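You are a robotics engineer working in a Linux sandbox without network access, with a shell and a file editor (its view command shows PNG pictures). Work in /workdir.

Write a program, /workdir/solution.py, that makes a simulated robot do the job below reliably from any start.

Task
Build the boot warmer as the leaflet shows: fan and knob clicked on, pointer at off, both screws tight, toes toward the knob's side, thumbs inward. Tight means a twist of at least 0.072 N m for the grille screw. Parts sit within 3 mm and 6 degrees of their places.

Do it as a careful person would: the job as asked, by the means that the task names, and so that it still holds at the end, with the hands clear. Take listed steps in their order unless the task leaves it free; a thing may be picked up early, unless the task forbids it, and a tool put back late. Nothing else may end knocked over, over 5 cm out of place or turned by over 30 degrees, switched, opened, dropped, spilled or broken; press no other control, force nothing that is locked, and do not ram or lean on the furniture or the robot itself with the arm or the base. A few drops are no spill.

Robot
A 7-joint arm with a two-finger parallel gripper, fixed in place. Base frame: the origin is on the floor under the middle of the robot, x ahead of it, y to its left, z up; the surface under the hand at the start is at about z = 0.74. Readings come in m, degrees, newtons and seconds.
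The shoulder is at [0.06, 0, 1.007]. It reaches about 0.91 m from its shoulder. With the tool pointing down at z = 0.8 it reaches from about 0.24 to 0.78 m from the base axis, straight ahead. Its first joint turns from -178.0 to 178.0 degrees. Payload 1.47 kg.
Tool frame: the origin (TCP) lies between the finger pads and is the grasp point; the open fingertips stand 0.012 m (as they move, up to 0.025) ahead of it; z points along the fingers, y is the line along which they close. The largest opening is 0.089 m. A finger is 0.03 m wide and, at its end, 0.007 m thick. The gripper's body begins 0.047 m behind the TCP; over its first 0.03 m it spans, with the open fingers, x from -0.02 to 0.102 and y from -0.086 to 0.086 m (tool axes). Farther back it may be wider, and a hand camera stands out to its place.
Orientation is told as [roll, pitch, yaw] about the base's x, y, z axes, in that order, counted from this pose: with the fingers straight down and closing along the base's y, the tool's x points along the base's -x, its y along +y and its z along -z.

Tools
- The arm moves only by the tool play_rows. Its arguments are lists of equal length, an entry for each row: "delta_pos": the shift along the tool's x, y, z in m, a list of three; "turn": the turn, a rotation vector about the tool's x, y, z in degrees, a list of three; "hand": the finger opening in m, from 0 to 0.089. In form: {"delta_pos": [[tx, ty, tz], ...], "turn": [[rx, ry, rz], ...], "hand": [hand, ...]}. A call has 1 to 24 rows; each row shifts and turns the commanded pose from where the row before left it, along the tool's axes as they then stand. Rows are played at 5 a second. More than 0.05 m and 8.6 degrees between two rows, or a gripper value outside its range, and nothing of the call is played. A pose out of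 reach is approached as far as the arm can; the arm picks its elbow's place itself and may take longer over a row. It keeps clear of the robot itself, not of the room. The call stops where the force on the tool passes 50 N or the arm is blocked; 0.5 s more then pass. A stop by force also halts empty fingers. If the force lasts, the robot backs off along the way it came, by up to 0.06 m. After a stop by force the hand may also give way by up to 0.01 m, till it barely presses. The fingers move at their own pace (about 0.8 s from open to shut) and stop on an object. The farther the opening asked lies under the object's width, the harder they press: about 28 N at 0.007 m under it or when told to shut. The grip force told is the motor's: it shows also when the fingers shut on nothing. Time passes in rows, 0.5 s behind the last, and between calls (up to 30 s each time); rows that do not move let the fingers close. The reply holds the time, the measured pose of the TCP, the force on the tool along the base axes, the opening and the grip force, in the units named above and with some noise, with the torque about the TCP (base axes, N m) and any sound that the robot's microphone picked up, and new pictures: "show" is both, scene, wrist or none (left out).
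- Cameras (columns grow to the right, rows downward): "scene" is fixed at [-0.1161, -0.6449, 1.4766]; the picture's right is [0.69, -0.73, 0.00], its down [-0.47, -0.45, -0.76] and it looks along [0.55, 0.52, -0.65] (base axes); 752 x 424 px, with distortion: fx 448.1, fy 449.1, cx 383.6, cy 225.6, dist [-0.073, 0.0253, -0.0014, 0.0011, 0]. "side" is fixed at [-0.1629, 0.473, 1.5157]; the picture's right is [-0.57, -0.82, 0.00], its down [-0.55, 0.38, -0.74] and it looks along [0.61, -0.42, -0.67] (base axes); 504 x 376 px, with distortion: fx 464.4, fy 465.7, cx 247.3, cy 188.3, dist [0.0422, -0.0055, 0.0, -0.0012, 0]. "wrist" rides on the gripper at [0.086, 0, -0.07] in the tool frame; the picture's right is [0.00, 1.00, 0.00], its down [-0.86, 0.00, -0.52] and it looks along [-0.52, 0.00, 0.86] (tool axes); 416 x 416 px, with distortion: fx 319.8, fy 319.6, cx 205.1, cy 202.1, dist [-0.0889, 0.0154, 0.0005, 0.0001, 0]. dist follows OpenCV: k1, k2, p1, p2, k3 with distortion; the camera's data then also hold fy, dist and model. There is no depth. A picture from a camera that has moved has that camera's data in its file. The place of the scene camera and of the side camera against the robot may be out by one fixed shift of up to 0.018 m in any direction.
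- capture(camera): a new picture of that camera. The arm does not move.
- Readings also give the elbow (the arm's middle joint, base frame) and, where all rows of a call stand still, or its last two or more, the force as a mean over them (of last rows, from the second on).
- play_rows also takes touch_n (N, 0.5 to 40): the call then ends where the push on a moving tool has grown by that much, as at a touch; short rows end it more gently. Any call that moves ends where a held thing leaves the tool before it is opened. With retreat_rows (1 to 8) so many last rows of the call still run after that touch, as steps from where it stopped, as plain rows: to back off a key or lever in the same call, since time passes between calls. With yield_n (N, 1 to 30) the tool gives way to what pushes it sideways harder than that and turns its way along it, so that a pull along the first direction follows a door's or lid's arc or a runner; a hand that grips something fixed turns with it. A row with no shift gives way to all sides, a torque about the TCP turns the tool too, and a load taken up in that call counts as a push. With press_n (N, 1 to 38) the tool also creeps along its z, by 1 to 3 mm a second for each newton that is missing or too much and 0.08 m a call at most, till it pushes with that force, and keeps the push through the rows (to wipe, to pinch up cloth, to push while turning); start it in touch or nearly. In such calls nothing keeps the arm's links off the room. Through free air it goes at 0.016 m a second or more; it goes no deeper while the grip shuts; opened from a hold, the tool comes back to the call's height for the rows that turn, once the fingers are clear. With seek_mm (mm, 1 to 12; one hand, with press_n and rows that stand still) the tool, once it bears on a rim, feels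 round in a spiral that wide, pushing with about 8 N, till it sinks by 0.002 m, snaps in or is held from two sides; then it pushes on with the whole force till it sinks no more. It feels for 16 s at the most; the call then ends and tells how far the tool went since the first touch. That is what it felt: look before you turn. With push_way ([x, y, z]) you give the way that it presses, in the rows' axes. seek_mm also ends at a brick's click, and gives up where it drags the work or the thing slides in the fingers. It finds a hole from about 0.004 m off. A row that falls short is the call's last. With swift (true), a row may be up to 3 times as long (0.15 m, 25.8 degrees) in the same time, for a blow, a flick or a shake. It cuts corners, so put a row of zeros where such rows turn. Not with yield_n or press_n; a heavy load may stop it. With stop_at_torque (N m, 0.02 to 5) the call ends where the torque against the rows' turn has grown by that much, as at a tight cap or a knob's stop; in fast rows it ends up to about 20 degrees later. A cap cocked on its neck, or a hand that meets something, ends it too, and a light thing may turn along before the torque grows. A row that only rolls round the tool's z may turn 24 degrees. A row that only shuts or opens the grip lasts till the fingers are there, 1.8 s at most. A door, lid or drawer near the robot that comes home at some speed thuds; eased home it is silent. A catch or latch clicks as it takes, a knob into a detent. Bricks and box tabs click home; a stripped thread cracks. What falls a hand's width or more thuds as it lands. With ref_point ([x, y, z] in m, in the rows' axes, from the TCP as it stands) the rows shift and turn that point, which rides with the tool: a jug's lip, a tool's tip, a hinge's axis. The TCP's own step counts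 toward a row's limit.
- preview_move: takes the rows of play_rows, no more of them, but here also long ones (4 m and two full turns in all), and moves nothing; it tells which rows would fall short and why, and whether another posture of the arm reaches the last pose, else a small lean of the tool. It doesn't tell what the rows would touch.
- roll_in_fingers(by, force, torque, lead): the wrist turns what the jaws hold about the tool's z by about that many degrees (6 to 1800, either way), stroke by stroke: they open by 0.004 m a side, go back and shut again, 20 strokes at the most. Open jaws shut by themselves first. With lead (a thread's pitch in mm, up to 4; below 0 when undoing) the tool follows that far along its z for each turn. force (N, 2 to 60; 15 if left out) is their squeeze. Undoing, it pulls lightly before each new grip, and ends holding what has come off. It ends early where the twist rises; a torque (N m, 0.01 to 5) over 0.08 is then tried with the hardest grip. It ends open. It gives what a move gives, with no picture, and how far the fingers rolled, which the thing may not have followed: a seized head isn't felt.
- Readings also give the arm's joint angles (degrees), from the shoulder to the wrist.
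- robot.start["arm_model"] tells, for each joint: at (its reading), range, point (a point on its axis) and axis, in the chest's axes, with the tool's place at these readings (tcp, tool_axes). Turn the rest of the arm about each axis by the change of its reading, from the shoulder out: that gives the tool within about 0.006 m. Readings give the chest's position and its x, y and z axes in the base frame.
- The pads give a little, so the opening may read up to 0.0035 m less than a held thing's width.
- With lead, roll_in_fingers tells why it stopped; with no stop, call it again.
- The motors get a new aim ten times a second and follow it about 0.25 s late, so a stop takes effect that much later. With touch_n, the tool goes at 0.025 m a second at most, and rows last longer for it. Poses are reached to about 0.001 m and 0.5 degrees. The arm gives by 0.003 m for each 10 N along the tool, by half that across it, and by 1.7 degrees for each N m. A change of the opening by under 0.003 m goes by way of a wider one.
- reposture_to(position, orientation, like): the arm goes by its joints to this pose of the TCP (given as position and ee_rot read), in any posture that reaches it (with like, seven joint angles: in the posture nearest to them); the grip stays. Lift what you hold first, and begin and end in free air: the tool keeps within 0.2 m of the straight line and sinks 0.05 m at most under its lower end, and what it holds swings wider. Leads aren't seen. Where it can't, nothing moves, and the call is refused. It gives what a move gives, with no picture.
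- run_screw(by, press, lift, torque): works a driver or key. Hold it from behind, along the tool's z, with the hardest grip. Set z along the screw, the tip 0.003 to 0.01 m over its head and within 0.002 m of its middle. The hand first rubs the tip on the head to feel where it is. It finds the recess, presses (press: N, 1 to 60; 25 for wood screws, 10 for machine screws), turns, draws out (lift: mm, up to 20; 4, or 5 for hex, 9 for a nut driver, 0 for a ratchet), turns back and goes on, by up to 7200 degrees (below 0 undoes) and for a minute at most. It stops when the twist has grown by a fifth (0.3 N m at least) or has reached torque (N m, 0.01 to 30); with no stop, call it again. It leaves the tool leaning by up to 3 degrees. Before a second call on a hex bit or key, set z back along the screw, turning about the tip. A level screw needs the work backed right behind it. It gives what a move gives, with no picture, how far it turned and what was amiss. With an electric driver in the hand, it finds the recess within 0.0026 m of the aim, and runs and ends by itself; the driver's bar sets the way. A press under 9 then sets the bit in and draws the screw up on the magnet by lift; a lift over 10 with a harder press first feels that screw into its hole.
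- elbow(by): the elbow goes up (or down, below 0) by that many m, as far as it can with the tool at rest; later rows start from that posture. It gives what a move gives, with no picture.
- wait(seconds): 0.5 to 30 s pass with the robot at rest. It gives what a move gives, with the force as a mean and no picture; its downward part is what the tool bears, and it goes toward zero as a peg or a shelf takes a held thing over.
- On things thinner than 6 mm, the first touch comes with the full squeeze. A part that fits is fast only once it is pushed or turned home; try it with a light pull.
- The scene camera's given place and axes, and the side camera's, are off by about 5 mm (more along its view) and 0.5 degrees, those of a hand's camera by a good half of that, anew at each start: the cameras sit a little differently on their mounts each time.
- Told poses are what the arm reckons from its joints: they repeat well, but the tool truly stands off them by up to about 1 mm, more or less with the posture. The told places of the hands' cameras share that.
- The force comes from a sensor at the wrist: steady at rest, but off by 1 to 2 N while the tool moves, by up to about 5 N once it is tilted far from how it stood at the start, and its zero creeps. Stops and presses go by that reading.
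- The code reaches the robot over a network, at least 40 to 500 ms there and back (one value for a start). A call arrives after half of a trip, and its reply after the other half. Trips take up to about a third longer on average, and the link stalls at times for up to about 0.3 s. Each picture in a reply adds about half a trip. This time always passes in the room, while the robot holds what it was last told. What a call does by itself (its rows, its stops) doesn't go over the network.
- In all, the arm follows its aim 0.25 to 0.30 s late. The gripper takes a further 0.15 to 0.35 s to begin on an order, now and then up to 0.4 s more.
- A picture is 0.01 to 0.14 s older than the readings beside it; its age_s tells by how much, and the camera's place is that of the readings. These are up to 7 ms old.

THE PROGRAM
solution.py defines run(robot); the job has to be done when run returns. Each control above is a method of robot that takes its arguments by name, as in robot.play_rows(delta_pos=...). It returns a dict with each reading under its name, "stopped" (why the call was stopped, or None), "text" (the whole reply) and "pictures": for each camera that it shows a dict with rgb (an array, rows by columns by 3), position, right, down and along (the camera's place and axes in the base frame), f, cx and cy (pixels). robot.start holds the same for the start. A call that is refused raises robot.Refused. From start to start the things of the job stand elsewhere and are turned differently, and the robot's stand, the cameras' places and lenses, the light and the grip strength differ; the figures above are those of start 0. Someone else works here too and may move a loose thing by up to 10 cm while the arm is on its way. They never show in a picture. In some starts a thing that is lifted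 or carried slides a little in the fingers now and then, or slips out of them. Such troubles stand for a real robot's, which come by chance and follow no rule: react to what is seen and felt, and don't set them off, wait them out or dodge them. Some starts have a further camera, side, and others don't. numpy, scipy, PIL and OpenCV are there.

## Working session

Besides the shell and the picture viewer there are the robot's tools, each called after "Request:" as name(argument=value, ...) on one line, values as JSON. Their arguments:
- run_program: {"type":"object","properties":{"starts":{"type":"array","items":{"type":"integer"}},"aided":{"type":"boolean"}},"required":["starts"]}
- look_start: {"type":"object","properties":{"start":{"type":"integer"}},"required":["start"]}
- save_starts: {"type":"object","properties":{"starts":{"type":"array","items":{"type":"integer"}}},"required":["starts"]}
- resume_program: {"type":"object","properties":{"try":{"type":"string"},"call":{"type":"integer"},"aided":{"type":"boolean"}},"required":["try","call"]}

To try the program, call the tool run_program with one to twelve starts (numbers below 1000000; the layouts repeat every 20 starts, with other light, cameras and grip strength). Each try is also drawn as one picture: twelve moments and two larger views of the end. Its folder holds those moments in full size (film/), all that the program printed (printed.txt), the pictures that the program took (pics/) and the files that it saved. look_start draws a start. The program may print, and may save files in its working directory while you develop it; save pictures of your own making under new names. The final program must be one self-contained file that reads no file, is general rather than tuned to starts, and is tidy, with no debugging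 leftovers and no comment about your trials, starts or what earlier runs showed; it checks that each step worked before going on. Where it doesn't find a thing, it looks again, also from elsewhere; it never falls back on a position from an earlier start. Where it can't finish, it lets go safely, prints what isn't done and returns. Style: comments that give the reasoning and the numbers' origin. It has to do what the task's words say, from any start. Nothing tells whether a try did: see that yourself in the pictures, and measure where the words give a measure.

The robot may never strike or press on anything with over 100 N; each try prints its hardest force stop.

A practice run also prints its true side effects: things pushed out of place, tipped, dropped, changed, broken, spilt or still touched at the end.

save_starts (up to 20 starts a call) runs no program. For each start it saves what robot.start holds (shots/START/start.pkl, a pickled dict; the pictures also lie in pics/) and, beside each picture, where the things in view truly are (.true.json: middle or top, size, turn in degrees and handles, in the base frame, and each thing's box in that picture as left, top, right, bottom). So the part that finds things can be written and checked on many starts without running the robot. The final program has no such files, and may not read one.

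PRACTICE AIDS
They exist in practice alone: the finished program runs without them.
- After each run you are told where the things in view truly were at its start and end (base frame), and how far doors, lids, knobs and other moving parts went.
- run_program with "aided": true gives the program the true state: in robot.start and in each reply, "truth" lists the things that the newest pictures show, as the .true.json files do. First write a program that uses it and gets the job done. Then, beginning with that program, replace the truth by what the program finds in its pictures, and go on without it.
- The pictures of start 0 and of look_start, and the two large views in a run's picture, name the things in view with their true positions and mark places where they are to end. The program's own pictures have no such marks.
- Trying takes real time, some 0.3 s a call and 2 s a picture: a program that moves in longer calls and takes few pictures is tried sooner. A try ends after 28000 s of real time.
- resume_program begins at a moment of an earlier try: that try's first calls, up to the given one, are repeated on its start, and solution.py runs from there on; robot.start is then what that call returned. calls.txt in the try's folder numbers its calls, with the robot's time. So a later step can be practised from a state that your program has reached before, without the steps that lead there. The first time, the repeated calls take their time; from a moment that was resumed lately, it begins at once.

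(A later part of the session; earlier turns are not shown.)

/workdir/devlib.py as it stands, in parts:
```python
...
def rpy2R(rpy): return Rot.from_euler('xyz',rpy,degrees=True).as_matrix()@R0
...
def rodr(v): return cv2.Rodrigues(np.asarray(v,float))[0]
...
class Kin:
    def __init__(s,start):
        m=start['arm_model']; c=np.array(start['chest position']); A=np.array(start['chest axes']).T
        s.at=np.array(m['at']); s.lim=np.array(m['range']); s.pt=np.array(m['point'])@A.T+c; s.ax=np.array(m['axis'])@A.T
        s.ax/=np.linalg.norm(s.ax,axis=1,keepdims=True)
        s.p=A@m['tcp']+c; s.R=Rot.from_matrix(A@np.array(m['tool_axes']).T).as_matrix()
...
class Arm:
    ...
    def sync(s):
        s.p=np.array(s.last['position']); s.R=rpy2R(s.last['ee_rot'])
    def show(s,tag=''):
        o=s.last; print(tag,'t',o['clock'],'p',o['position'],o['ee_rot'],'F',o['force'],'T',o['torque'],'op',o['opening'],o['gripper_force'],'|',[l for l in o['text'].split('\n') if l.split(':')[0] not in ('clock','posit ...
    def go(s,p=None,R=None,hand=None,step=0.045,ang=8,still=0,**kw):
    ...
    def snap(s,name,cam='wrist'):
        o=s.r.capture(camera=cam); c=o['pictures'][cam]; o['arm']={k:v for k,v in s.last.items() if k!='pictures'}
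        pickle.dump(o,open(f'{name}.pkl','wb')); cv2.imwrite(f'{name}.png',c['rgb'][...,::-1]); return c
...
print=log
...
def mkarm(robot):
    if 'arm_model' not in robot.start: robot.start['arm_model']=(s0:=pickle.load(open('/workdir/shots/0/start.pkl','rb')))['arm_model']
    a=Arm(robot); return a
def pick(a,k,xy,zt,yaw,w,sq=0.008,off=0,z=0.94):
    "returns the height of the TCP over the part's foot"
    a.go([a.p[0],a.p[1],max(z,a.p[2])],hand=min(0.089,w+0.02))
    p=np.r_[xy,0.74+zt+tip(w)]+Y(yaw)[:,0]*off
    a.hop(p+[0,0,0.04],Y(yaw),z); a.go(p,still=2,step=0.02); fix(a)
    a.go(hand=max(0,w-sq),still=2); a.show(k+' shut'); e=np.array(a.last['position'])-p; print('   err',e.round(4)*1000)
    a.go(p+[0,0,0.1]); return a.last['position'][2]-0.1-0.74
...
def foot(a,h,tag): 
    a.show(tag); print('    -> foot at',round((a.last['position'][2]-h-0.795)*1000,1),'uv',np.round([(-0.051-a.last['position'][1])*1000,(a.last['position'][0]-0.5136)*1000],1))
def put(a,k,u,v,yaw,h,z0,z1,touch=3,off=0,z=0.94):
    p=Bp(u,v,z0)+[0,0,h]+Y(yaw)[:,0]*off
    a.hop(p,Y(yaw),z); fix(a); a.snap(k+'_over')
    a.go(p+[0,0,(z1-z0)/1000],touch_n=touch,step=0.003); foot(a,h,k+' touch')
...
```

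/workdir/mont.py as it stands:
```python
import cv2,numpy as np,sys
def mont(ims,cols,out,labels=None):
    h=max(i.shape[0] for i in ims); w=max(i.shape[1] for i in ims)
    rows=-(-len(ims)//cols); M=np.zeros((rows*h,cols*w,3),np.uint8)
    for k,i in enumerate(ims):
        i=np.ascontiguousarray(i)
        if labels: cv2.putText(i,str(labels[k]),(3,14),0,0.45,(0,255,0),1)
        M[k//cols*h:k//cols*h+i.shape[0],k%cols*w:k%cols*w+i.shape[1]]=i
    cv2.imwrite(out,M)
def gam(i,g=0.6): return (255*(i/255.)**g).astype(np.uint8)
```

```bash
cd /workdir; cat > sl.sh <<'E'
#!/bin/bash
sed -e 's/the commanded pose now lies on the row.s line, as far along as the tool got//; s/the force on the tool changed by as much as was asked/TOUCH/; s/the commanded pose is now the measured one//; s/, /,/g' $1 | cut -c1-${2:-420}
E
chmod +x sl.sh; ./sl.sh runs/008_start0/log.txt
```

```text
fan shut t 12.7 p [0.4351,-0.5053,0.7783] [0.0,0.0,90.1] F [0.0,0.3,1.0] T [-0.05,0.01,0.0] op 0.0161 18.6 | ['mean force: [-0.05,0.29,0.8]']
   err [0.4 0.2 0.3]
fan touch t 25.2 p [0.5288,-0.0503,0.7986] [0.0,0.0,90.0] F [0.5,-0.3,-1.8] T [0.02,-0.1,0.0] op 0.0161 19.3 | ['heard: snap',"stopped in row 15: TOUCH; "]
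    -> foot at -34.3 uv [-0.7 15.2]
fan press 5 {} t 27.3 p [0.5289,-0.0503,0.7985] [0.1,0.0,90.0] F [-3.3,0.3,6.2] T [0.01,0.07,-0.01] op 0.0161 18.6 | ['mean force: [-2.97,-0.06,5.1]']
    -> foot at -34.4 uv [-0.7 15.3]
fan press 12 {} t 29.3 p [0.5289,-0.0503,0.7985] [0.1,0.0,90.0] F [-6.4,0.8,12.4] T [-0.01,0.16,-0.01] op 0.0161 18.7 | ['mean force: [-6.11,0.59,11.54]']
    -> foot at -34.4 uv [-0.7 15.3]
fan press 20 {} t 31.4 p [0.529,-0.0504,0.7966] [0.1,0.0,90.0] F [-9.8,1.2,18.7] T [-0.02,0.21,-0.02] op 0.0161 18.3 | ['mean force: [-9.91,1.24,18.28]']
    -> foot at -36.3 uv [-0.6 15.4]
pull t 32.4 p [0.5289,-0.0504,0.7966] [0.0,0.0,90.0] F [-0.8,0.0,0.3] T [-0.03,-0.08,0.0] op 0.0161 18.8 | ["stopped in row 2: TOUCH; "]
    -> foot at -36.3 uv [-0.6 15.3]
filter shut t 46.9 p [0.3371,-0.3798,0.7703] [0.2,0.0,76.2] F [-0.3,-0.3,-0.1] T [0.05,-0.05,0.0] op 0.058 13.5 | ['mean force: [-0.4,-0.2,0.23]']
   err [-0.5  0.4  0.1]
filter touch t 56.7 p [0.5282,-0.0504,0.8233] [-0.2,0.2,90.0] F [-0.5,-0.6,0.0] T [0.09,-0.07,0.01] op 0.058 13.6 | ["stopped in row 4: TOUCH; "]
    -> foot at -1.7 uv [-0.6 14.6]
filter press 5 {} t 58.8 p [0.5294,-0.0505,0.817] [-0.2,0.3,90.0] F [-2.7,0.3,6.1] T [0.01,0.03,0.01] op 0.058 13.8 | ['mean force: [-1.79,0.22,3.45]']
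    -> foot at -8.0 uv [-0.5 15.8]
grille shut t 71.5 p [0.3813,-0.2629,0.7787] [0.2,0.0,162.6] F [-0.1,0.1,0.0] T [0.0,-0.01,0.01] op 0.008 27.7 | ['mean force: [-0.18,-0.01,0.08]']
   err [ 0.2 -0.1 -0. ]
grille touch t 80.3 p [0.5287,-0.0514,0.8335] [0.0,0.0,179.9] F [0.0,0.1,0.9] T [-0.01,-0.05,0.01] op 0.008 28.0 | ["stopped in row 6: TOUCH; "]
    -> foot at -0.3 uv [ 0.4 15.1]
grille press 5 {} t 82.4 p [0.5292,-0.0512,0.8333] [0.1,0.2,179.8] F [-0.5,-1.0,7.3] T [0.09,0.38,0.01] op 0.008 27.7 | ['mean force: [-0.9,-0.17,4.52]']
    -> foot at -0.5 uv [ 0.2 15.6]
grille press 12 {} t 84.4 p [0.5299,-0.051,0.8335] [0.1,0.3,179.9] F [-3.8,0.7,12.8] T [-0.01,0.08,0.0] op 0.008 27.9 | ['mean force: [-2.51,0.2,11.04]']
    -> foot at -0.3 uv [ 0.  16.3]
ease t 85.7 p [0.5294,-0.051,0.8335] [0.1,0.5,179.9] F [0.8,0.6,3.2] T [-0.07,-0.16,0.02] op 0.008 27.3 | ['mean force: [-0.45,0.3,5.96]']
    -> foot at -0.3 uv [ 0.  15.8]
screw shut t 99.5 p [0.5944,-0.3718,0.7798] [0.0,0.1,90.0] F [-0.1,0.1,-0.1] T [-0.01,-0.02,0.0] op 0.0087 27.6 | ['mean force: [-0.2,0.2,-0.26]']
   err [ 0.1  0.9 -0.5]
screw touch t 110.8 p [0.4848,-0.0503,0.8275] [0.1,0.0,89.9] F [0.0,-0.3,0.9] T [0.11,-0.04,0.02] op 0.0087 28.4 | ["stopped in row 6: TOUCH; "]
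    -> foot at -6.8 uv [ -0.7 -28.8]
screw press 4 {} t 113.0 p [0.4849,-0.0503,0.8275] [0.1,-0.1,89.9] F [-2.8,1.2,3.3] T [0.08,-0.03,0.01] op 0.0087 28.1 | ['mean force: [-2.8,1.05,3.8]']
    -> foot at -6.8 uv [ -0.7 -28.7]
roll t 124.5 p [0.4844,-0.0505,0.8279] [0.3,-0.3,80.6] F [-2.0,-0.1,-0.5] T [0.05,0.04,0.09] op 0.0145 0.2 | ['mean force: [-1.8,-0.26,0.1]','fingers rolled: 1.0','strokes: 2','stopped: the twist at the wrist rose to the torque asked for']
    -> foot at -6.4 uv [ -0.5 -29.2]
roll t 144.1 p [0.4826,-0.0503,0.832] [0.2,-0.5,79.4] F [-0.1,-0.4,0.5] T [0.04,-0.02,0.0] op 0.0 22.9 | ['mean force: [-0.02,-0.66,2.09]','fingers rolled: 1.0','strokes: 1','stopped: the grip shut on nothing']
    -> foot at -2.3 uv [ -0.7 -31. ]
roll t 146.4 p [0.4828,-0.0503,0.832] [0.2,-0.5,79.4] F [0.0,-0.3,0.1] T [0.08,0.02,0.0] op 0.0 22.9 | ['mean force: [-0.11,-0.38,0.17]','fingers rolled: 0.0','strokes: 0','stopped: the jaws are shut,and hold nothing']
    -> foot at -2.3 uv [ -0.7 -30.8]
roll t 148.7 p [0.4828,-0.0503,0.832] [0.2,-0.5,79.4] F [-0.1,-0.3,-0.1] T [0.06,0.0,0.0] op 0.0 22.4 | ['mean force: [0.08,-0.36,0.07]','fingers rolled: 0.0','strokes: 0','stopped: the jaws are shut,and hold nothing']
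    -> foot at -2.3 uv [ -0.7 -30.8]
```

```bash
cd /workdir; python3 -c "
from mont import *
d='runs/008_start0/'
ims=[gam(cv2.imread(d+f'{k}.png'),0.55) for k in ['fan_done','filter_done','grille_done','screw_over','screw_in','roll0','roll1','roll3']]
ims[3:]=[cv2.resize(i[140:340,105:305],(416,416),interpolation=cv2.INTER_CUBIC) for i in ims[3:]]
mont(ims,4,'v/b.png')
"; cat runs/008_start0/calls.txt | tail -22 | tr '\n' ';'
```

```text
58 94.8 s play_rows;59 96.4 s play_rows;60 97.7 s play_rows;61 99.5 s play_rows;62 101.5 s play_rows;63 101.6 s capture;64 102.9 s play_rows;65 105.7 s reposture_to;66 107.4 s play_rows;67 108.6 s play_rows;68 108.7 s capture;69 110.8 s play_rows;70 110.9 s capture;71 113.0 s play_rows;72 124.5 s roll_in_fingers;73 124.5 s capture;74 144.1 s roll_in_fingers;75 144.2 s capture;76 146.4 s roll_in_fingers;77 146.5 s capture;78 148.7 s roll_in_fingers;79 148.8 s capture;
```

View /workdir/v/b.png

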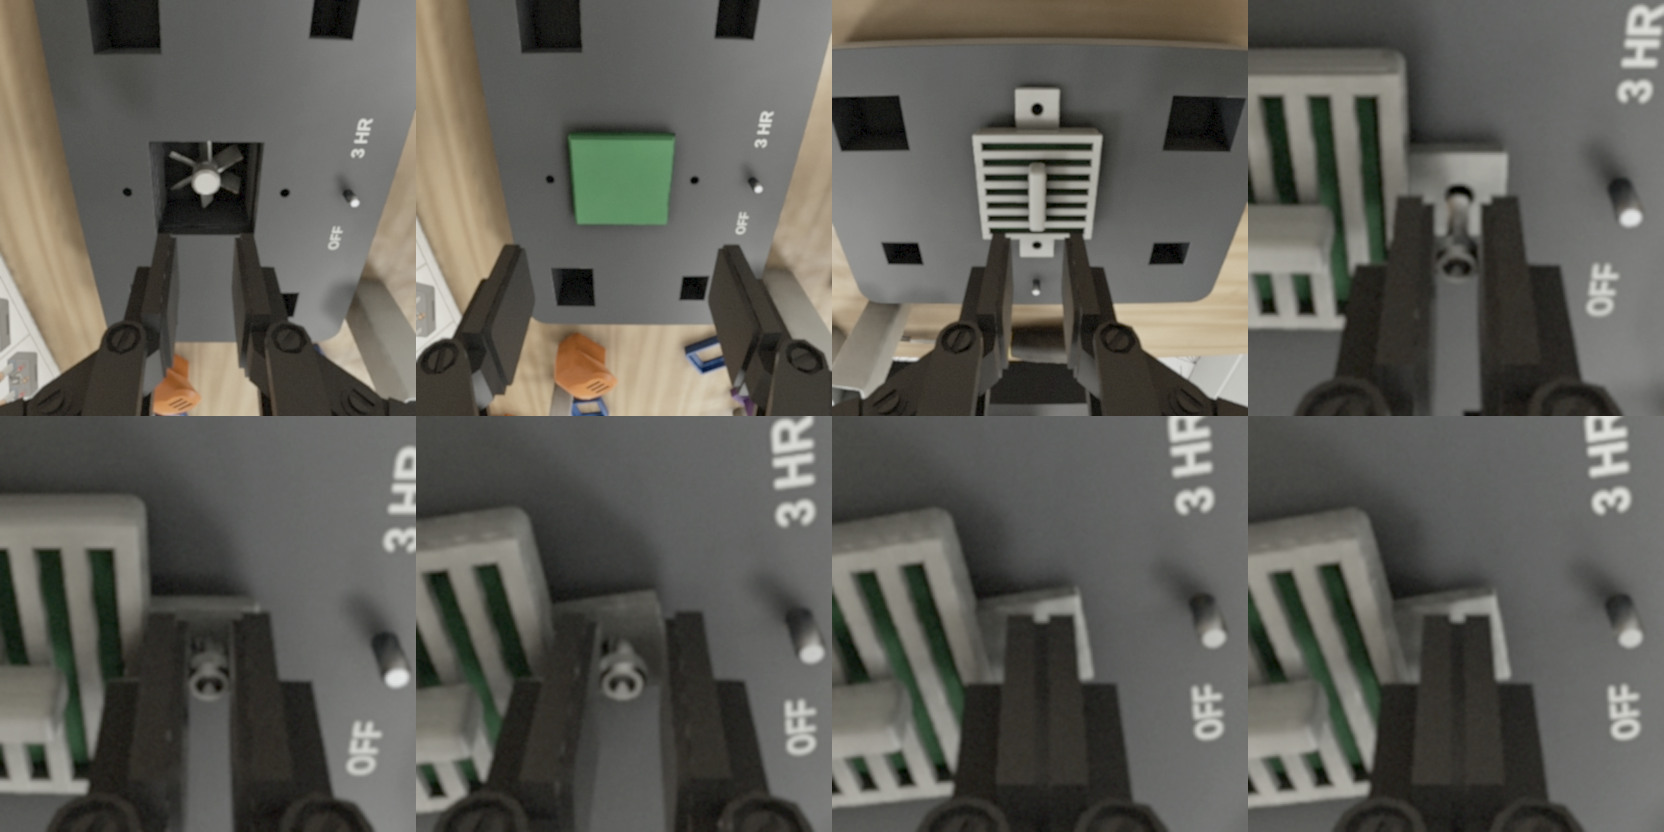

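```bash
cd /workdir; grep -n capture runs/008_start0/calls.txt | tr '\n' ';'; cat >> devlib.py <<'E'
def strokes(a,off,half,n,shut=0.0,opn=0.0125,rows=None,**kw):
    "turn from -half to +half about the point off along the tool's x, then open and return"
    k=int(np.ceil(2*half/8.5)); z=[0,0,0]
    T=[];Hh=[]
    for i in range(n):
        T+=[z]+[[0,0,2*half/k]]*k+[z]+[[0,0,-2*half/k]]*k; Hh+=[shut]*(k+1)+[opn]*(k+1)
    a.last=a.r.play_rows(delta_pos=[z]*len(T),turn=T,hand=Hh,ref_point=[off,0,0],**kw)
def turn(a,off,by,hand,still=2,**kw):
    k=int(np.ceil(abs(by)/8.5)); z=[0,0,0]
    T=[[0,0,by/k]]*k+[z]*still
    a.last=a.r.play_rows(delta_pos=[z]*len(T),turn=T,hand=[hand]*len(T),ref_point=[off,0,0],**kw); a.hand=hand
    c=a.p+a.R[:,0]*off; a.R=a.R@rodr([0,0,np.radians(by)]); a.p=c-a.R[:,0]*off
    if a.last['stopped']: a.sync()
E
cat > solution.py <<'E'
import sys; sys.path.insert(0,'/workdir')
from devlib import *
def run(robot):
    a=mkarm(robot); a.hand=0.02
    a.go(a.p+[0,0,0.03],still=3)
    for d in [(0,0,0),(.3,0,0),(.3,0,0),(.3,0,0),(-.3,0,0),(-.3,0,0),(-1,0,0),(0,.3,0),(0,.3,0),(0,.3,0),(0,-.3,0),(0,-1,0),(0,0,.3),(0,0,-.6),(0,0,0),(0,0,0)]:
        a.go(a.p+np.array(d)/1000,still=1); print(d,((np.array(a.last['position'])-a.p)*1000).round(1),a.last['ee_rot'])
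    off=0.011
    h=pick(a,'screw',(0.5943,-0.3727),0.0145,90,0.009,off=-off)
    a.snap('screw_held')
    put(a,'screw',0.5,-29,180,h,8,-10,touch=2,off=-off)
    a.snap('screw_in')
    a.go(a.p+[0,0,-0.0005],still=3); foot(a,h,'lean')
    turn(a,off,25,0.0); foot(a,h,'turned')
    for i in range(12):
        a.go(hand=0.0125); turn(a,off,-50,0.0125); 
        if i%3==0: foot(a,h,'back'); a.snap(f'roll{i}')
        a.go(hand=0.0); turn(a,off,50,0.0); a.show('turned')
    a.snap('end')
E
```

```text
12:12 21.5 s capture;20:20 35.4 s capture;32:32 55.3 s capture;37:37 62.2 s capture;48:48 78.3 s capture;55:55 89.5 s capture;63:63 101.6 s capture;68:68 108.7 s capture;70:70 110.9 s capture;73:73 124.5 s capture;75:75 144.2 s capture;77:77 146.5 s capture;79:79 148.8 s capture;
```

Request:
resume_program(try="runs/008_start0", call=54, aided=true)

```text
start 0: the program ran to its end; ended at 218 s after 87 calls; force stops 0; side effects: bd screw0 is still touched; picture: runs/009_start0/film.png
truly, at the start (base frame, m): filter pad middle [0.338, -0.38, 0.748], turned 76.0 degrees; fan grille middle [0.382, -0.262, 0.752], turned -107.0 degrees; scent pod middle [0.359, 0.294, 0.758], turned 134.0 degrees; boot tube middle [0.306, 0.187, 0.795], turned 103.0 degrees; drip collar middle [0.575, 0.331, 0.746], turned -77.0 degrees; boot nozzle middle [0.563, 0.184, 0.77], turned -45.0 degrees; glove tube middle [0.353, 0.351, 0.772], turned 153.0 degrees; glove nozzle middle [0.511, -0.255, 0.775], turned 150.0 degrees; scent pod middle [0.397, 0.423, 0.758], turned 121.0 degrees; boot tube middle [0.382, 0.086, 0.795], turned -9.0 degrees; drip collar middle [0.419, 0.2, 0.746], turned 31.0 degrees; boot nozzle middle [0.678, 0.398, 0.77], turned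 -114.0 degrees; glove tube middle [0.6, 0.26, 0.772], turned -13.0 degrees; glove nozzle middle [0.723, -0.33, 0.775], turned -73.0 degrees; fan wheel middle [0.435, -0.505, 0.752], turned 93.0 degrees; grille screw middle [0.595, -0.372, 0.75], turned -135.0 degrees
truly, at the end (base frame, m): filter pad middle [0.529, -0.051, 0.795], turned 90.0 degrees; fan grille middle [0.53, -0.05, 0.807], turned -90.0 degrees; scent pod middle [0.359, 0.294, 0.758], turned 134.0 degrees; boot tube middle [0.306, 0.187, 0.795], turned 103.0 degrees; drip collar middle [0.575, 0.331, 0.746], turned -77.0 degrees; boot nozzle middle [0.563, 0.184, 0.77], turned -45.0 degrees; glove tube middle [0.353, 0.351, 0.772], turned 153.0 degrees; glove nozzle middle [0.511, -0.255, 0.775], turned 150.0 degrees; scent pod middle [0.397, 0.423, 0.758], turned 121.0 degrees; boot tube middle [0.382, 0.086, 0.795], turned -9.0 degrees; drip collar middle [0.419, 0.2, 0.746], turned 31.0 degrees; boot nozzle middle [0.678, 0.398, 0.77], turned -114.0 degrees; glove tube middle [0.6, 0.26, 0.772], turned -13.0 degrees; glove nozzle middle [0.723, -0.33, 0.775], turned -73.0 degrees; fan wheel middle [0.529, -0.05, 0.772], turned 93.0 degrees; grille screw middle [0.485, -0.05, 0.796], turned 49.0 degrees
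```

```bash
cd /workdir; d=$(ls -d runs/* | tail -1); echo $d; ./sl.sh $d/log.txt 200;  python3 -c "
from mont import *
d='$d/'
ims=[gam(cv2.imread(d+f'{k}.png'),0.55) for k in ['screw_held','screw_over','screw_in','roll0','roll3','roll6','roll9','end']]
ims=[cv2.resize(i[130:290,125:285],(320,320),interpolation=cv2.INTER_CUBIC) for i in ims]
mont(ims,4,'v/b.png')
"
```

```text
runs/009_start0
(0,0,0) [ 0.7 -0.3  0.9] [0.0,0.0,179.9]
(0.3,0,0) [ 0.4 -0.3  0.9] [0.0,0.0,179.9]
(0.3,0,0) [ 0.1 -0.3  0.9] [0.0,0.0,179.9]
(0.3,0,0) [ 1.1 -0.4  1. ] [0.0,0.0,179.9]
(-0.3,0,0) [ 1.4 -0.4  1.1] [0.0,0.0,179.9]
(-0.3,0,0) [ 0.7 -0.3  1.3] [0.0,0.0,179.9]
(-1,0,0) [ 1.7 -0.3  1.3] [0.0,0.0,179.9]
(0,0.3,0) [0.7 0.1 1.1] [0.0,0.0,179.9]
(0,0.3,0) [ 0.7 -0.2  1. ] [0.0,0.0,179.9]
(0,0.3,0) [ 0.7 -0.5  1.1] [0.0,0.0,179.9]
(0,-0.3,0) [ 0.7 -0.2  1.1] [0.0,0.0,179.9]
(0,-1,0) [ 0.6 -0.5  1. ] [0.0,0.0,179.9]
(0,0,0.3) [ 0.6 -0.4  0.7] [0.0,0.0,179.9]
(0,0,-0.6) [ 0.6 -0.4  1.2] [0.0,0.0,179.9]
(0,0,0) [ 0.6 -0.4  1.2] [0.0,0.0,179.9]
(0,0,0) [ 0.6 -0.4  1.2] [0.0,0.0,179.9]
screw shut t 117.4 p [0.5945,-0.3618,0.7803] [-0.1,-0.1,90.1] F [0.0,0.0,-0.3] T [0.0,-0.01,0.0] op 0.0087 27.1 | ['mean force: [-0.05,-0.17,-0.44]']
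   err [ 0.2 -0.1  1. ]
screw touch t 127.2 p [0.4737,-0.0509,0.8283] [-0.2,-0.2,179.9] F [0.0,-0.2,0.0] T [0.03,-0.07,0.01] op 0.0087 27.7 | ["stopped in row 7: TOUCH; "]
    -> foot at -6.7 uv [ -0.1 -39.9]
lean t 128.8 p [0.4737,-0.0509,0.8283] [-0.2,-0.2,179.9] F [-0.3,-0.7,-0.1] T [0.1,-0.05,0.01] op 0.0087 27.5 | ['mean force: [-0.23,-0.44,0.06]']
    -> foot at -6.7 uv [ -0.1 -39.9]
turned t 130.5 p [0.4744,-0.046,0.8281] [0.1,0.0,155.1] F [-1.6,0.9,0.3] T [0.05,-0.05,0.01] op 0.0087 28.0 | ['mean force: [-0.95,1.31,0.39]']
    -> foot at -6.9 uv [ -5.  -39.2]
back t 133.9 p [0.4747,-0.0557,0.8279] [0.0,0.0,-154.9] F [-0.4,-0.1,-0.3] T [0.02,-0.05,0.01] op 0.0129 0.1 | ['mean force: [-0.15,-0.01,-0.42]']
    -> foot at -7.1 uv [  4.7 -38.9]
turned t 137.9 p [0.4746,-0.0459,0.8276] [0.0,-0.2,155.0] F [-0.8,2.6,-0.2] T [0.06,-0.04,0.03] op 0.0087 27.6 | ['mean force: [-0.88,2.36,-0.06]']
turned t 145.3 p [0.4743,-0.0461,0.8279] [-0.3,-0.2,154.9] F [-1.4,1.7,0.2] T [0.16,0.07,0.03] op 0.0087 28.0 | ['mean force: [-1.48,1.87,0.14]']
turned t 152.3 p [0.4748,-0.0462,0.8274] [0.1,0.0,154.9] F [0.0,1.9,-0.5] T [0.06,-0.01,0.03] op 0.0087 27.8 | ['mean force: [-0.04,2.03,-0.42]']
back t 155.8 p [0.4749,-0.0559,0.8281] [0.1,0.1,-154.8] F [-0.3,-0.1,-0.8] T [0.03,-0.05,0.0] op 0.0124 0.0 | ['mean force: [-0.38,-0.15,-0.4]']
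    -> foot at -6.9 uv [  4.9 -38.7]
turned t 159.6 p [0.4746,-0.046,0.8277] [0.0,0.0,154.9] F [-0.2,2.8,-0.5] T [0.01,0.05,0.02] op 0.0087 28.1 | ['mean force: [-0.43,2.51,-0.1]']
turned t 166.6 p [0.4748,-0.0461,0.8275] [-0.2,-0.1,155.1] F [0.3,1.8,-0.1] T [0.05,0.01,0.01] op 0.0087 27.7 | ['mean force: [0.09,2.05,0.02]']
turned t 173.9 p [0.4748,-0.0462,0.8275] [0.1,-0.2,155.0] F [-1.0,2.7,-0.3] T [-0.02,-0.02,0.02] op 0.0087 27.8 | ['mean force: [-0.67,2.72,-0.33]']
back t 177.4 p [0.4744,-0.056,0.8276] [0.1,-0.2,-155.1] F [-0.2,0.1,-0.3] T [-0.01,-0.03,0.01] op 0.0129 0.1 | ['mean force: [-0.21,0.01,-0.16]']
    -> foot at -7.4 uv [  5.  -39.2]
turned t 181.1 p [0.4743,-0.046,0.8276] [0.0,-0.2,155.1] F [-2.2,2.4,0.3] T [0.1,-0.03,0.03] op 0.0087 27.4 | ['mean force: [-1.78,2.43,0.29]']
turned t 188.0 p [0.475,-0.0463,0.8272] [-0.1,-0.2,154.9] F [1.9,0.2,0.4] T [0.0,0.01,0.01] op 0.0087 27.8 | ['mean force: [1.39,0.79,0.12]']
turned t 195.2 p [0.4749,-0.0461,0.8276] [-0.1,-0.3,154.8] F [-1.1,1.4,0.1] T [0.05,-0.01,0.01] op 0.0087 27.7 | ['mean force: [-0.75,1.85,0.0]']
back t 199.0 p [0.475,-0.0559,0.8274] [0.1,0.2,-154.9] F [-0.3,-0.2,-0.2] T [0.04,-0.04,0.01] op 0.0124 0.0 | ['mean force: [-0.18,-0.31,-0.21]']
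    -> foot at -7.6 uv [  4.9 -38.6]
turned t 202.6 p [0.4748,-0.0461,0.8273] [0.0,0.0,154.9] F [-0.6,1.2,-0.1] T [0.04,-0.09,0.02] op 0.0087 28.1 | ['mean force: [-0.29,1.96,0.09]']
turned t 210.6 p [0.4746,-0.0463,0.8272] [-0.1,-0.1,155.1] F [-1.7,1.3,0.1] T [0.08,0.0,0.01] op 0.0087 27.7 | ['mean force: [-1.02,1.84,-0.01]']
turned t 217.9 p [0.4744,-0.0459,0.8273] [-0.1,-0.3,154.9] F [-1.6,2.2,-0.1] T [0.08,-0.05,0.02] op 0.0087 27.6 | ['mean force: [-1.41,2.13,-0.07]']
```

```bash
cd /workdir; cat >> devlib.py <<'E'
def twist(a,off):
    o=a.last; R=rpy2R(o['ee_rot']); r=R[:,0]*off
    return float((np.array(o['torque'])-np.cross(r,o['force']))[2])
E
cat > solution.py <<'E'
import sys; sys.path.insert(0,'/workdir')
from devlib import *
def run(robot):
    a=mkarm(robot); off=0.011; z=[0,0,0]
    for i in range(45):
        k=6; T=[z]+[[0,0,-50/k]]*k+[z]+[[0,0,50/k]]*k+[z]; Hh=[0.0125]*(k+1)+[0.001]*(k+2)
        a.last=o=robot.play_rows(delta_pos=[z]*len(T),turn=T,hand=Hh,ref_point=[off,0,0])
        print(i,o['clock'],round(twist(a,off),3),o['force'],o['torque'],o['position'],o['ee_rot'],o['opening'],o['stopped'],[l for l in o['text'].split('\n') if 'heard' in l])
        if i%5==0: a.snap(f'roll{i}')
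        if abs(twist(a,off))>0.06: break
    a.snap('end')
E
```

```text
(no output)
```

Request:
resume_program(try="runs/009_start0", call=140, aided=true)

```text
start 0: the program ran to its end; ended at 441 s after 55 calls; force stops 0; side effects: none; picture: runs/010_start0/film.png
truly, at the start (base frame, m): filter pad middle [0.338, -0.38, 0.748], turned 76.0 degrees; fan grille middle [0.382, -0.262, 0.752], turned -107.0 degrees; scent pod middle [0.359, 0.294, 0.758], turned 134.0 degrees; boot tube middle [0.306, 0.187, 0.795], turned 103.0 degrees; drip collar middle [0.575, 0.331, 0.746], turned -77.0 degrees; boot nozzle middle [0.563, 0.184, 0.77], turned -45.0 degrees; glove tube middle [0.353, 0.351, 0.772], turned 153.0 degrees; glove nozzle middle [0.511, -0.255, 0.775], turned 150.0 degrees; scent pod middle [0.397, 0.423, 0.758], turned 121.0 degrees; boot tube middle [0.382, 0.086, 0.795], turned -9.0 degrees; drip collar middle [0.419, 0.2, 0.746], turned 31.0 degrees; boot nozzle middle [0.678, 0.398, 0.77], turned -114.0 degrees; glove tube middle [0.6, 0.26, 0.772], turned -13.0 degrees; glove nozzle middle [0.723, -0.33, 0.775], turned -73.0 degrees; fan wheel middle [0.435, -0.505, 0.752], turned 93.0 degrees; grille screw middle [0.595, -0.372, 0.75], turned -135.0 degrees
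truly, at the end (base frame, m): filter pad middle [0.53, -0.05, 0.795], turned 90.0 degrees; fan grille middle [0.53, -0.049, 0.807], turned -90.0 degrees; scent pod middle [0.359, 0.294, 0.758], turned 134.0 degrees; boot tube middle [0.306, 0.187, 0.795], turned 103.0 degrees; drip collar middle [0.575, 0.331, 0.746], turned -77.0 degrees; boot nozzle middle [0.563, 0.184, 0.77], turned -45.0 degrees; glove tube middle [0.353, 0.351, 0.772], turned 153.0 degrees; glove nozzle middle [0.511, -0.255, 0.775], turned 150.0 degrees; scent pod middle [0.397, 0.423, 0.758], turned 121.0 degrees; boot tube middle [0.382, 0.086, 0.795], turned -9.0 degrees; drip collar middle [0.419, 0.2, 0.746], turned 31.0 degrees; boot nozzle middle [0.678, 0.398, 0.77], turned -114.0 degrees; glove tube middle [0.6, 0.26, 0.772], turned -13.0 degrees; glove nozzle middle [0.723, -0.33, 0.775], turned -73.0 degrees; grille screw middle [0.485, -0.051, 0.795], turned 132.0 degrees; grille screw middle [0.507, -0.345, 0.75], turned -56.0 degrees
```

```bash
cd /workdir; tail -3 runs/009_start0/calls.txt; d=$(ls -d runs/* | tail -1); echo $d; ./sl.sh $d/log.txt 200 | tail -32
```

```text
139 215.7 s play_rows
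140 217.9 s play_rows
141 218.0 s capture
runs/010_start0
13 287.9 0.008 [-0.1,0.2,0.2] [-0.05,-0.01,0.01] [0.474,-0.0546,0.8293] [-0.2,0.1,-160.9] 0.0 stopped in row 11: the held thing left the tool;  []
14 292.7 0.005 [-0.4,0.3,0.1] [-0.04,-0.05,0.01] [0.4742,-0.0551,0.8293] [-0.1,0.1,-160.6] 0.0 None []
15 297.4 0.007 [-0.2,0.2,-0.3] [-0.03,-0.03,0.01] [0.4741,-0.0549,0.8293] [-0.2,0.2,-160.7] 0.0 None []
16 302.4 0.006 [-0.4,0.2,0.1] [-0.03,-0.06,0.01] [0.4741,-0.0548,0.8293] [-0.4,0.0,-160.5] 0.0 None []
17 307.2 0.012 [-0.6,-0.4,-0.2] [0.06,-0.09,0.01] [0.4742,-0.0547,0.8295] [-0.1,0.2,-160.7] 0.0 None []
18 312.1 0.022 [0.0,-0.2,-0.1] [0.03,-0.01,0.02] [0.4739,-0.0549,0.8293] [-0.3,0.1,-160.6] 0.0 None []
19 316.9 0.016 [-0.1,-0.6,-0.1] [0.1,-0.02,0.01] [0.4743,-0.0552,0.8295] [-0.1,0.2,-160.6] 0.0 None []
20 321.7 0.006 [-0.4,0.2,0.3] [-0.03,-0.06,0.01] [0.4744,-0.0547,0.8295] [-0.2,0.1,-160.6] 0.0 None []
21 326.7 0.02 [-0.2,-0.1,0.2] [0.01,-0.02,0.02] [0.4741,-0.0546,0.8294] [-0.3,0.0,-160.5] 0.0 None []
22 331.8 0.009 [-0.2,0.0,0.3] [0.01,-0.04,0.01] [0.4739,-0.0555,0.8293] [0.0,0.1,-160.4] 0.0 None []
23 336.6 0.007 [-0.5,0.1,0.4] [0.0,-0.07,0.01] [0.4739,-0.055,0.8294] [-0.1,0.1,-160.8] 0.0 None []
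24 341.7 0.012 [-0.9,0.5,0.3] [-0.07,-0.14,0.02] [0.4741,-0.0551,0.8293] [-0.2,0.0,-160.6] 0.0 None []
25 346.5 0.014 [-0.6,0.4,0.3] [-0.06,-0.09,0.02] [0.474,-0.0557,0.8293] [-0.3,0.3,-160.8] 0.0 None []
26 351.7 0.008 [-0.3,0.1,0.1] [-0.02,-0.05,0.01] [0.4743,-0.0551,0.8293] [-0.3,0.0,-160.7] 0.0 None []
27 356.6 0.006 [-0.5,0.2,0.2] [-0.03,-0.07,0.01] [0.4742,-0.0555,0.8296] [-0.2,0.0,-160.9] 0.0 None []
28 361.4 0.012 [0.2,-0.1,0.3] [0.01,0.03,0.01] [0.474,-0.0555,0.8293] [-0.1,-0.2,-160.8] 0.0 None []
29 366.2 0.006 [-0.2,0.3,-0.1] [-0.05,-0.03,0.01] [0.4743,-0.0552,0.8293] [-0.4,0.1,-160.7] 0.0 None []
30 371.3 0.015 [-0.1,0.4,0.4] [-0.06,-0.01,0.02] [0.4741,-0.0555,0.8293] [-0.2,-0.1,-160.7] 0.0 None []
31 376.3 0.01 [-0.4,-0.1,0.1] [0.01,-0.06,0.01] [0.4736,-0.0551,0.8295] [-0.3,0.1,-160.7] 0.0 None []
32 381.1 0.021 [-0.2,-0.2,0.1] [0.03,-0.03,0.02] [0.4746,-0.0552,0.8293] [-0.2,0.3,-160.8] 0.0 None []
33 386.4 0.018 [-0.8,-0.1,-0.1] [0.02,-0.13,0.02] [0.4742,-0.0549,0.8293] [0.0,-0.1,-160.6] 0.0 None []
34 391.2 0.017 [0.0,0.3,0.3] [-0.04,0.0,0.02] [0.4742,-0.0552,0.8293] [-0.4,0.1,-160.9] 0.0 None []
35 396.3 0.008 [-0.6,0.0,-0.1] [0.01,-0.08,0.01] [0.4741,-0.0551,0.8293] [-0.2,0.1,-160.9] 0.0 None []
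36 401.5 0.006 [-0.2,0.3,-0.1] [-0.06,-0.04,0.01] [0.4742,-0.0557,0.8292] [-0.2,0.0,-160.8] 0.0 None []
37 406.5 0.015 [-1.0,0.1,0.0] [-0.01,-0.15,0.02] [0.4741,-0.0548,0.8294] [-0.1,0.0,-160.8] 0.0 None []
38 411.4 0.008 [-0.5,0.0,-0.1] [0.0,-0.08,0.01] [0.4745,-0.0549,0.8292] [0.0,0.1,-160.6] 0.0 None []
39 416.2 0.02 [-0.4,-0.1,0.1] [0.01,-0.07,0.02] [0.4737,-0.055,0.8291] [-0.2,-0.1,-160.6] 0.0 None []
40 421.0 0.009 [-0.5,-0.1,-0.1] [0.01,-0.07,0.01] [0.4743,-0.0547,0.8293] [-0.1,0.0,-160.7] 0.0 None []
41 426.0 0.02 [0.3,0.1,0.0] [-0.01,0.02,0.02] [0.4743,-0.0552,0.8294] [0.0,0.0,-160.7] 0.0 None []
42 431.1 0.018 [-0.5,0.0,0.0] [0.01,-0.08,0.02] [0.4743,-0.0555,0.8292] [-0.3,-0.1,-160.5] 0.0 None []
43 435.9 0.02 [-0.6,-0.2,-0.4] [0.03,-0.09,0.02] [0.474,-0.0546,0.8292] [-0.3,0.0,-160.8] 0.0 None []
44 441.0 0.018 [-0.3,0.1,0.4] [-0.01,-0.06,0.02] [0.474,-0.0548,0.8292] [-0.2,0.2,-160.6] 0.0 None []
```

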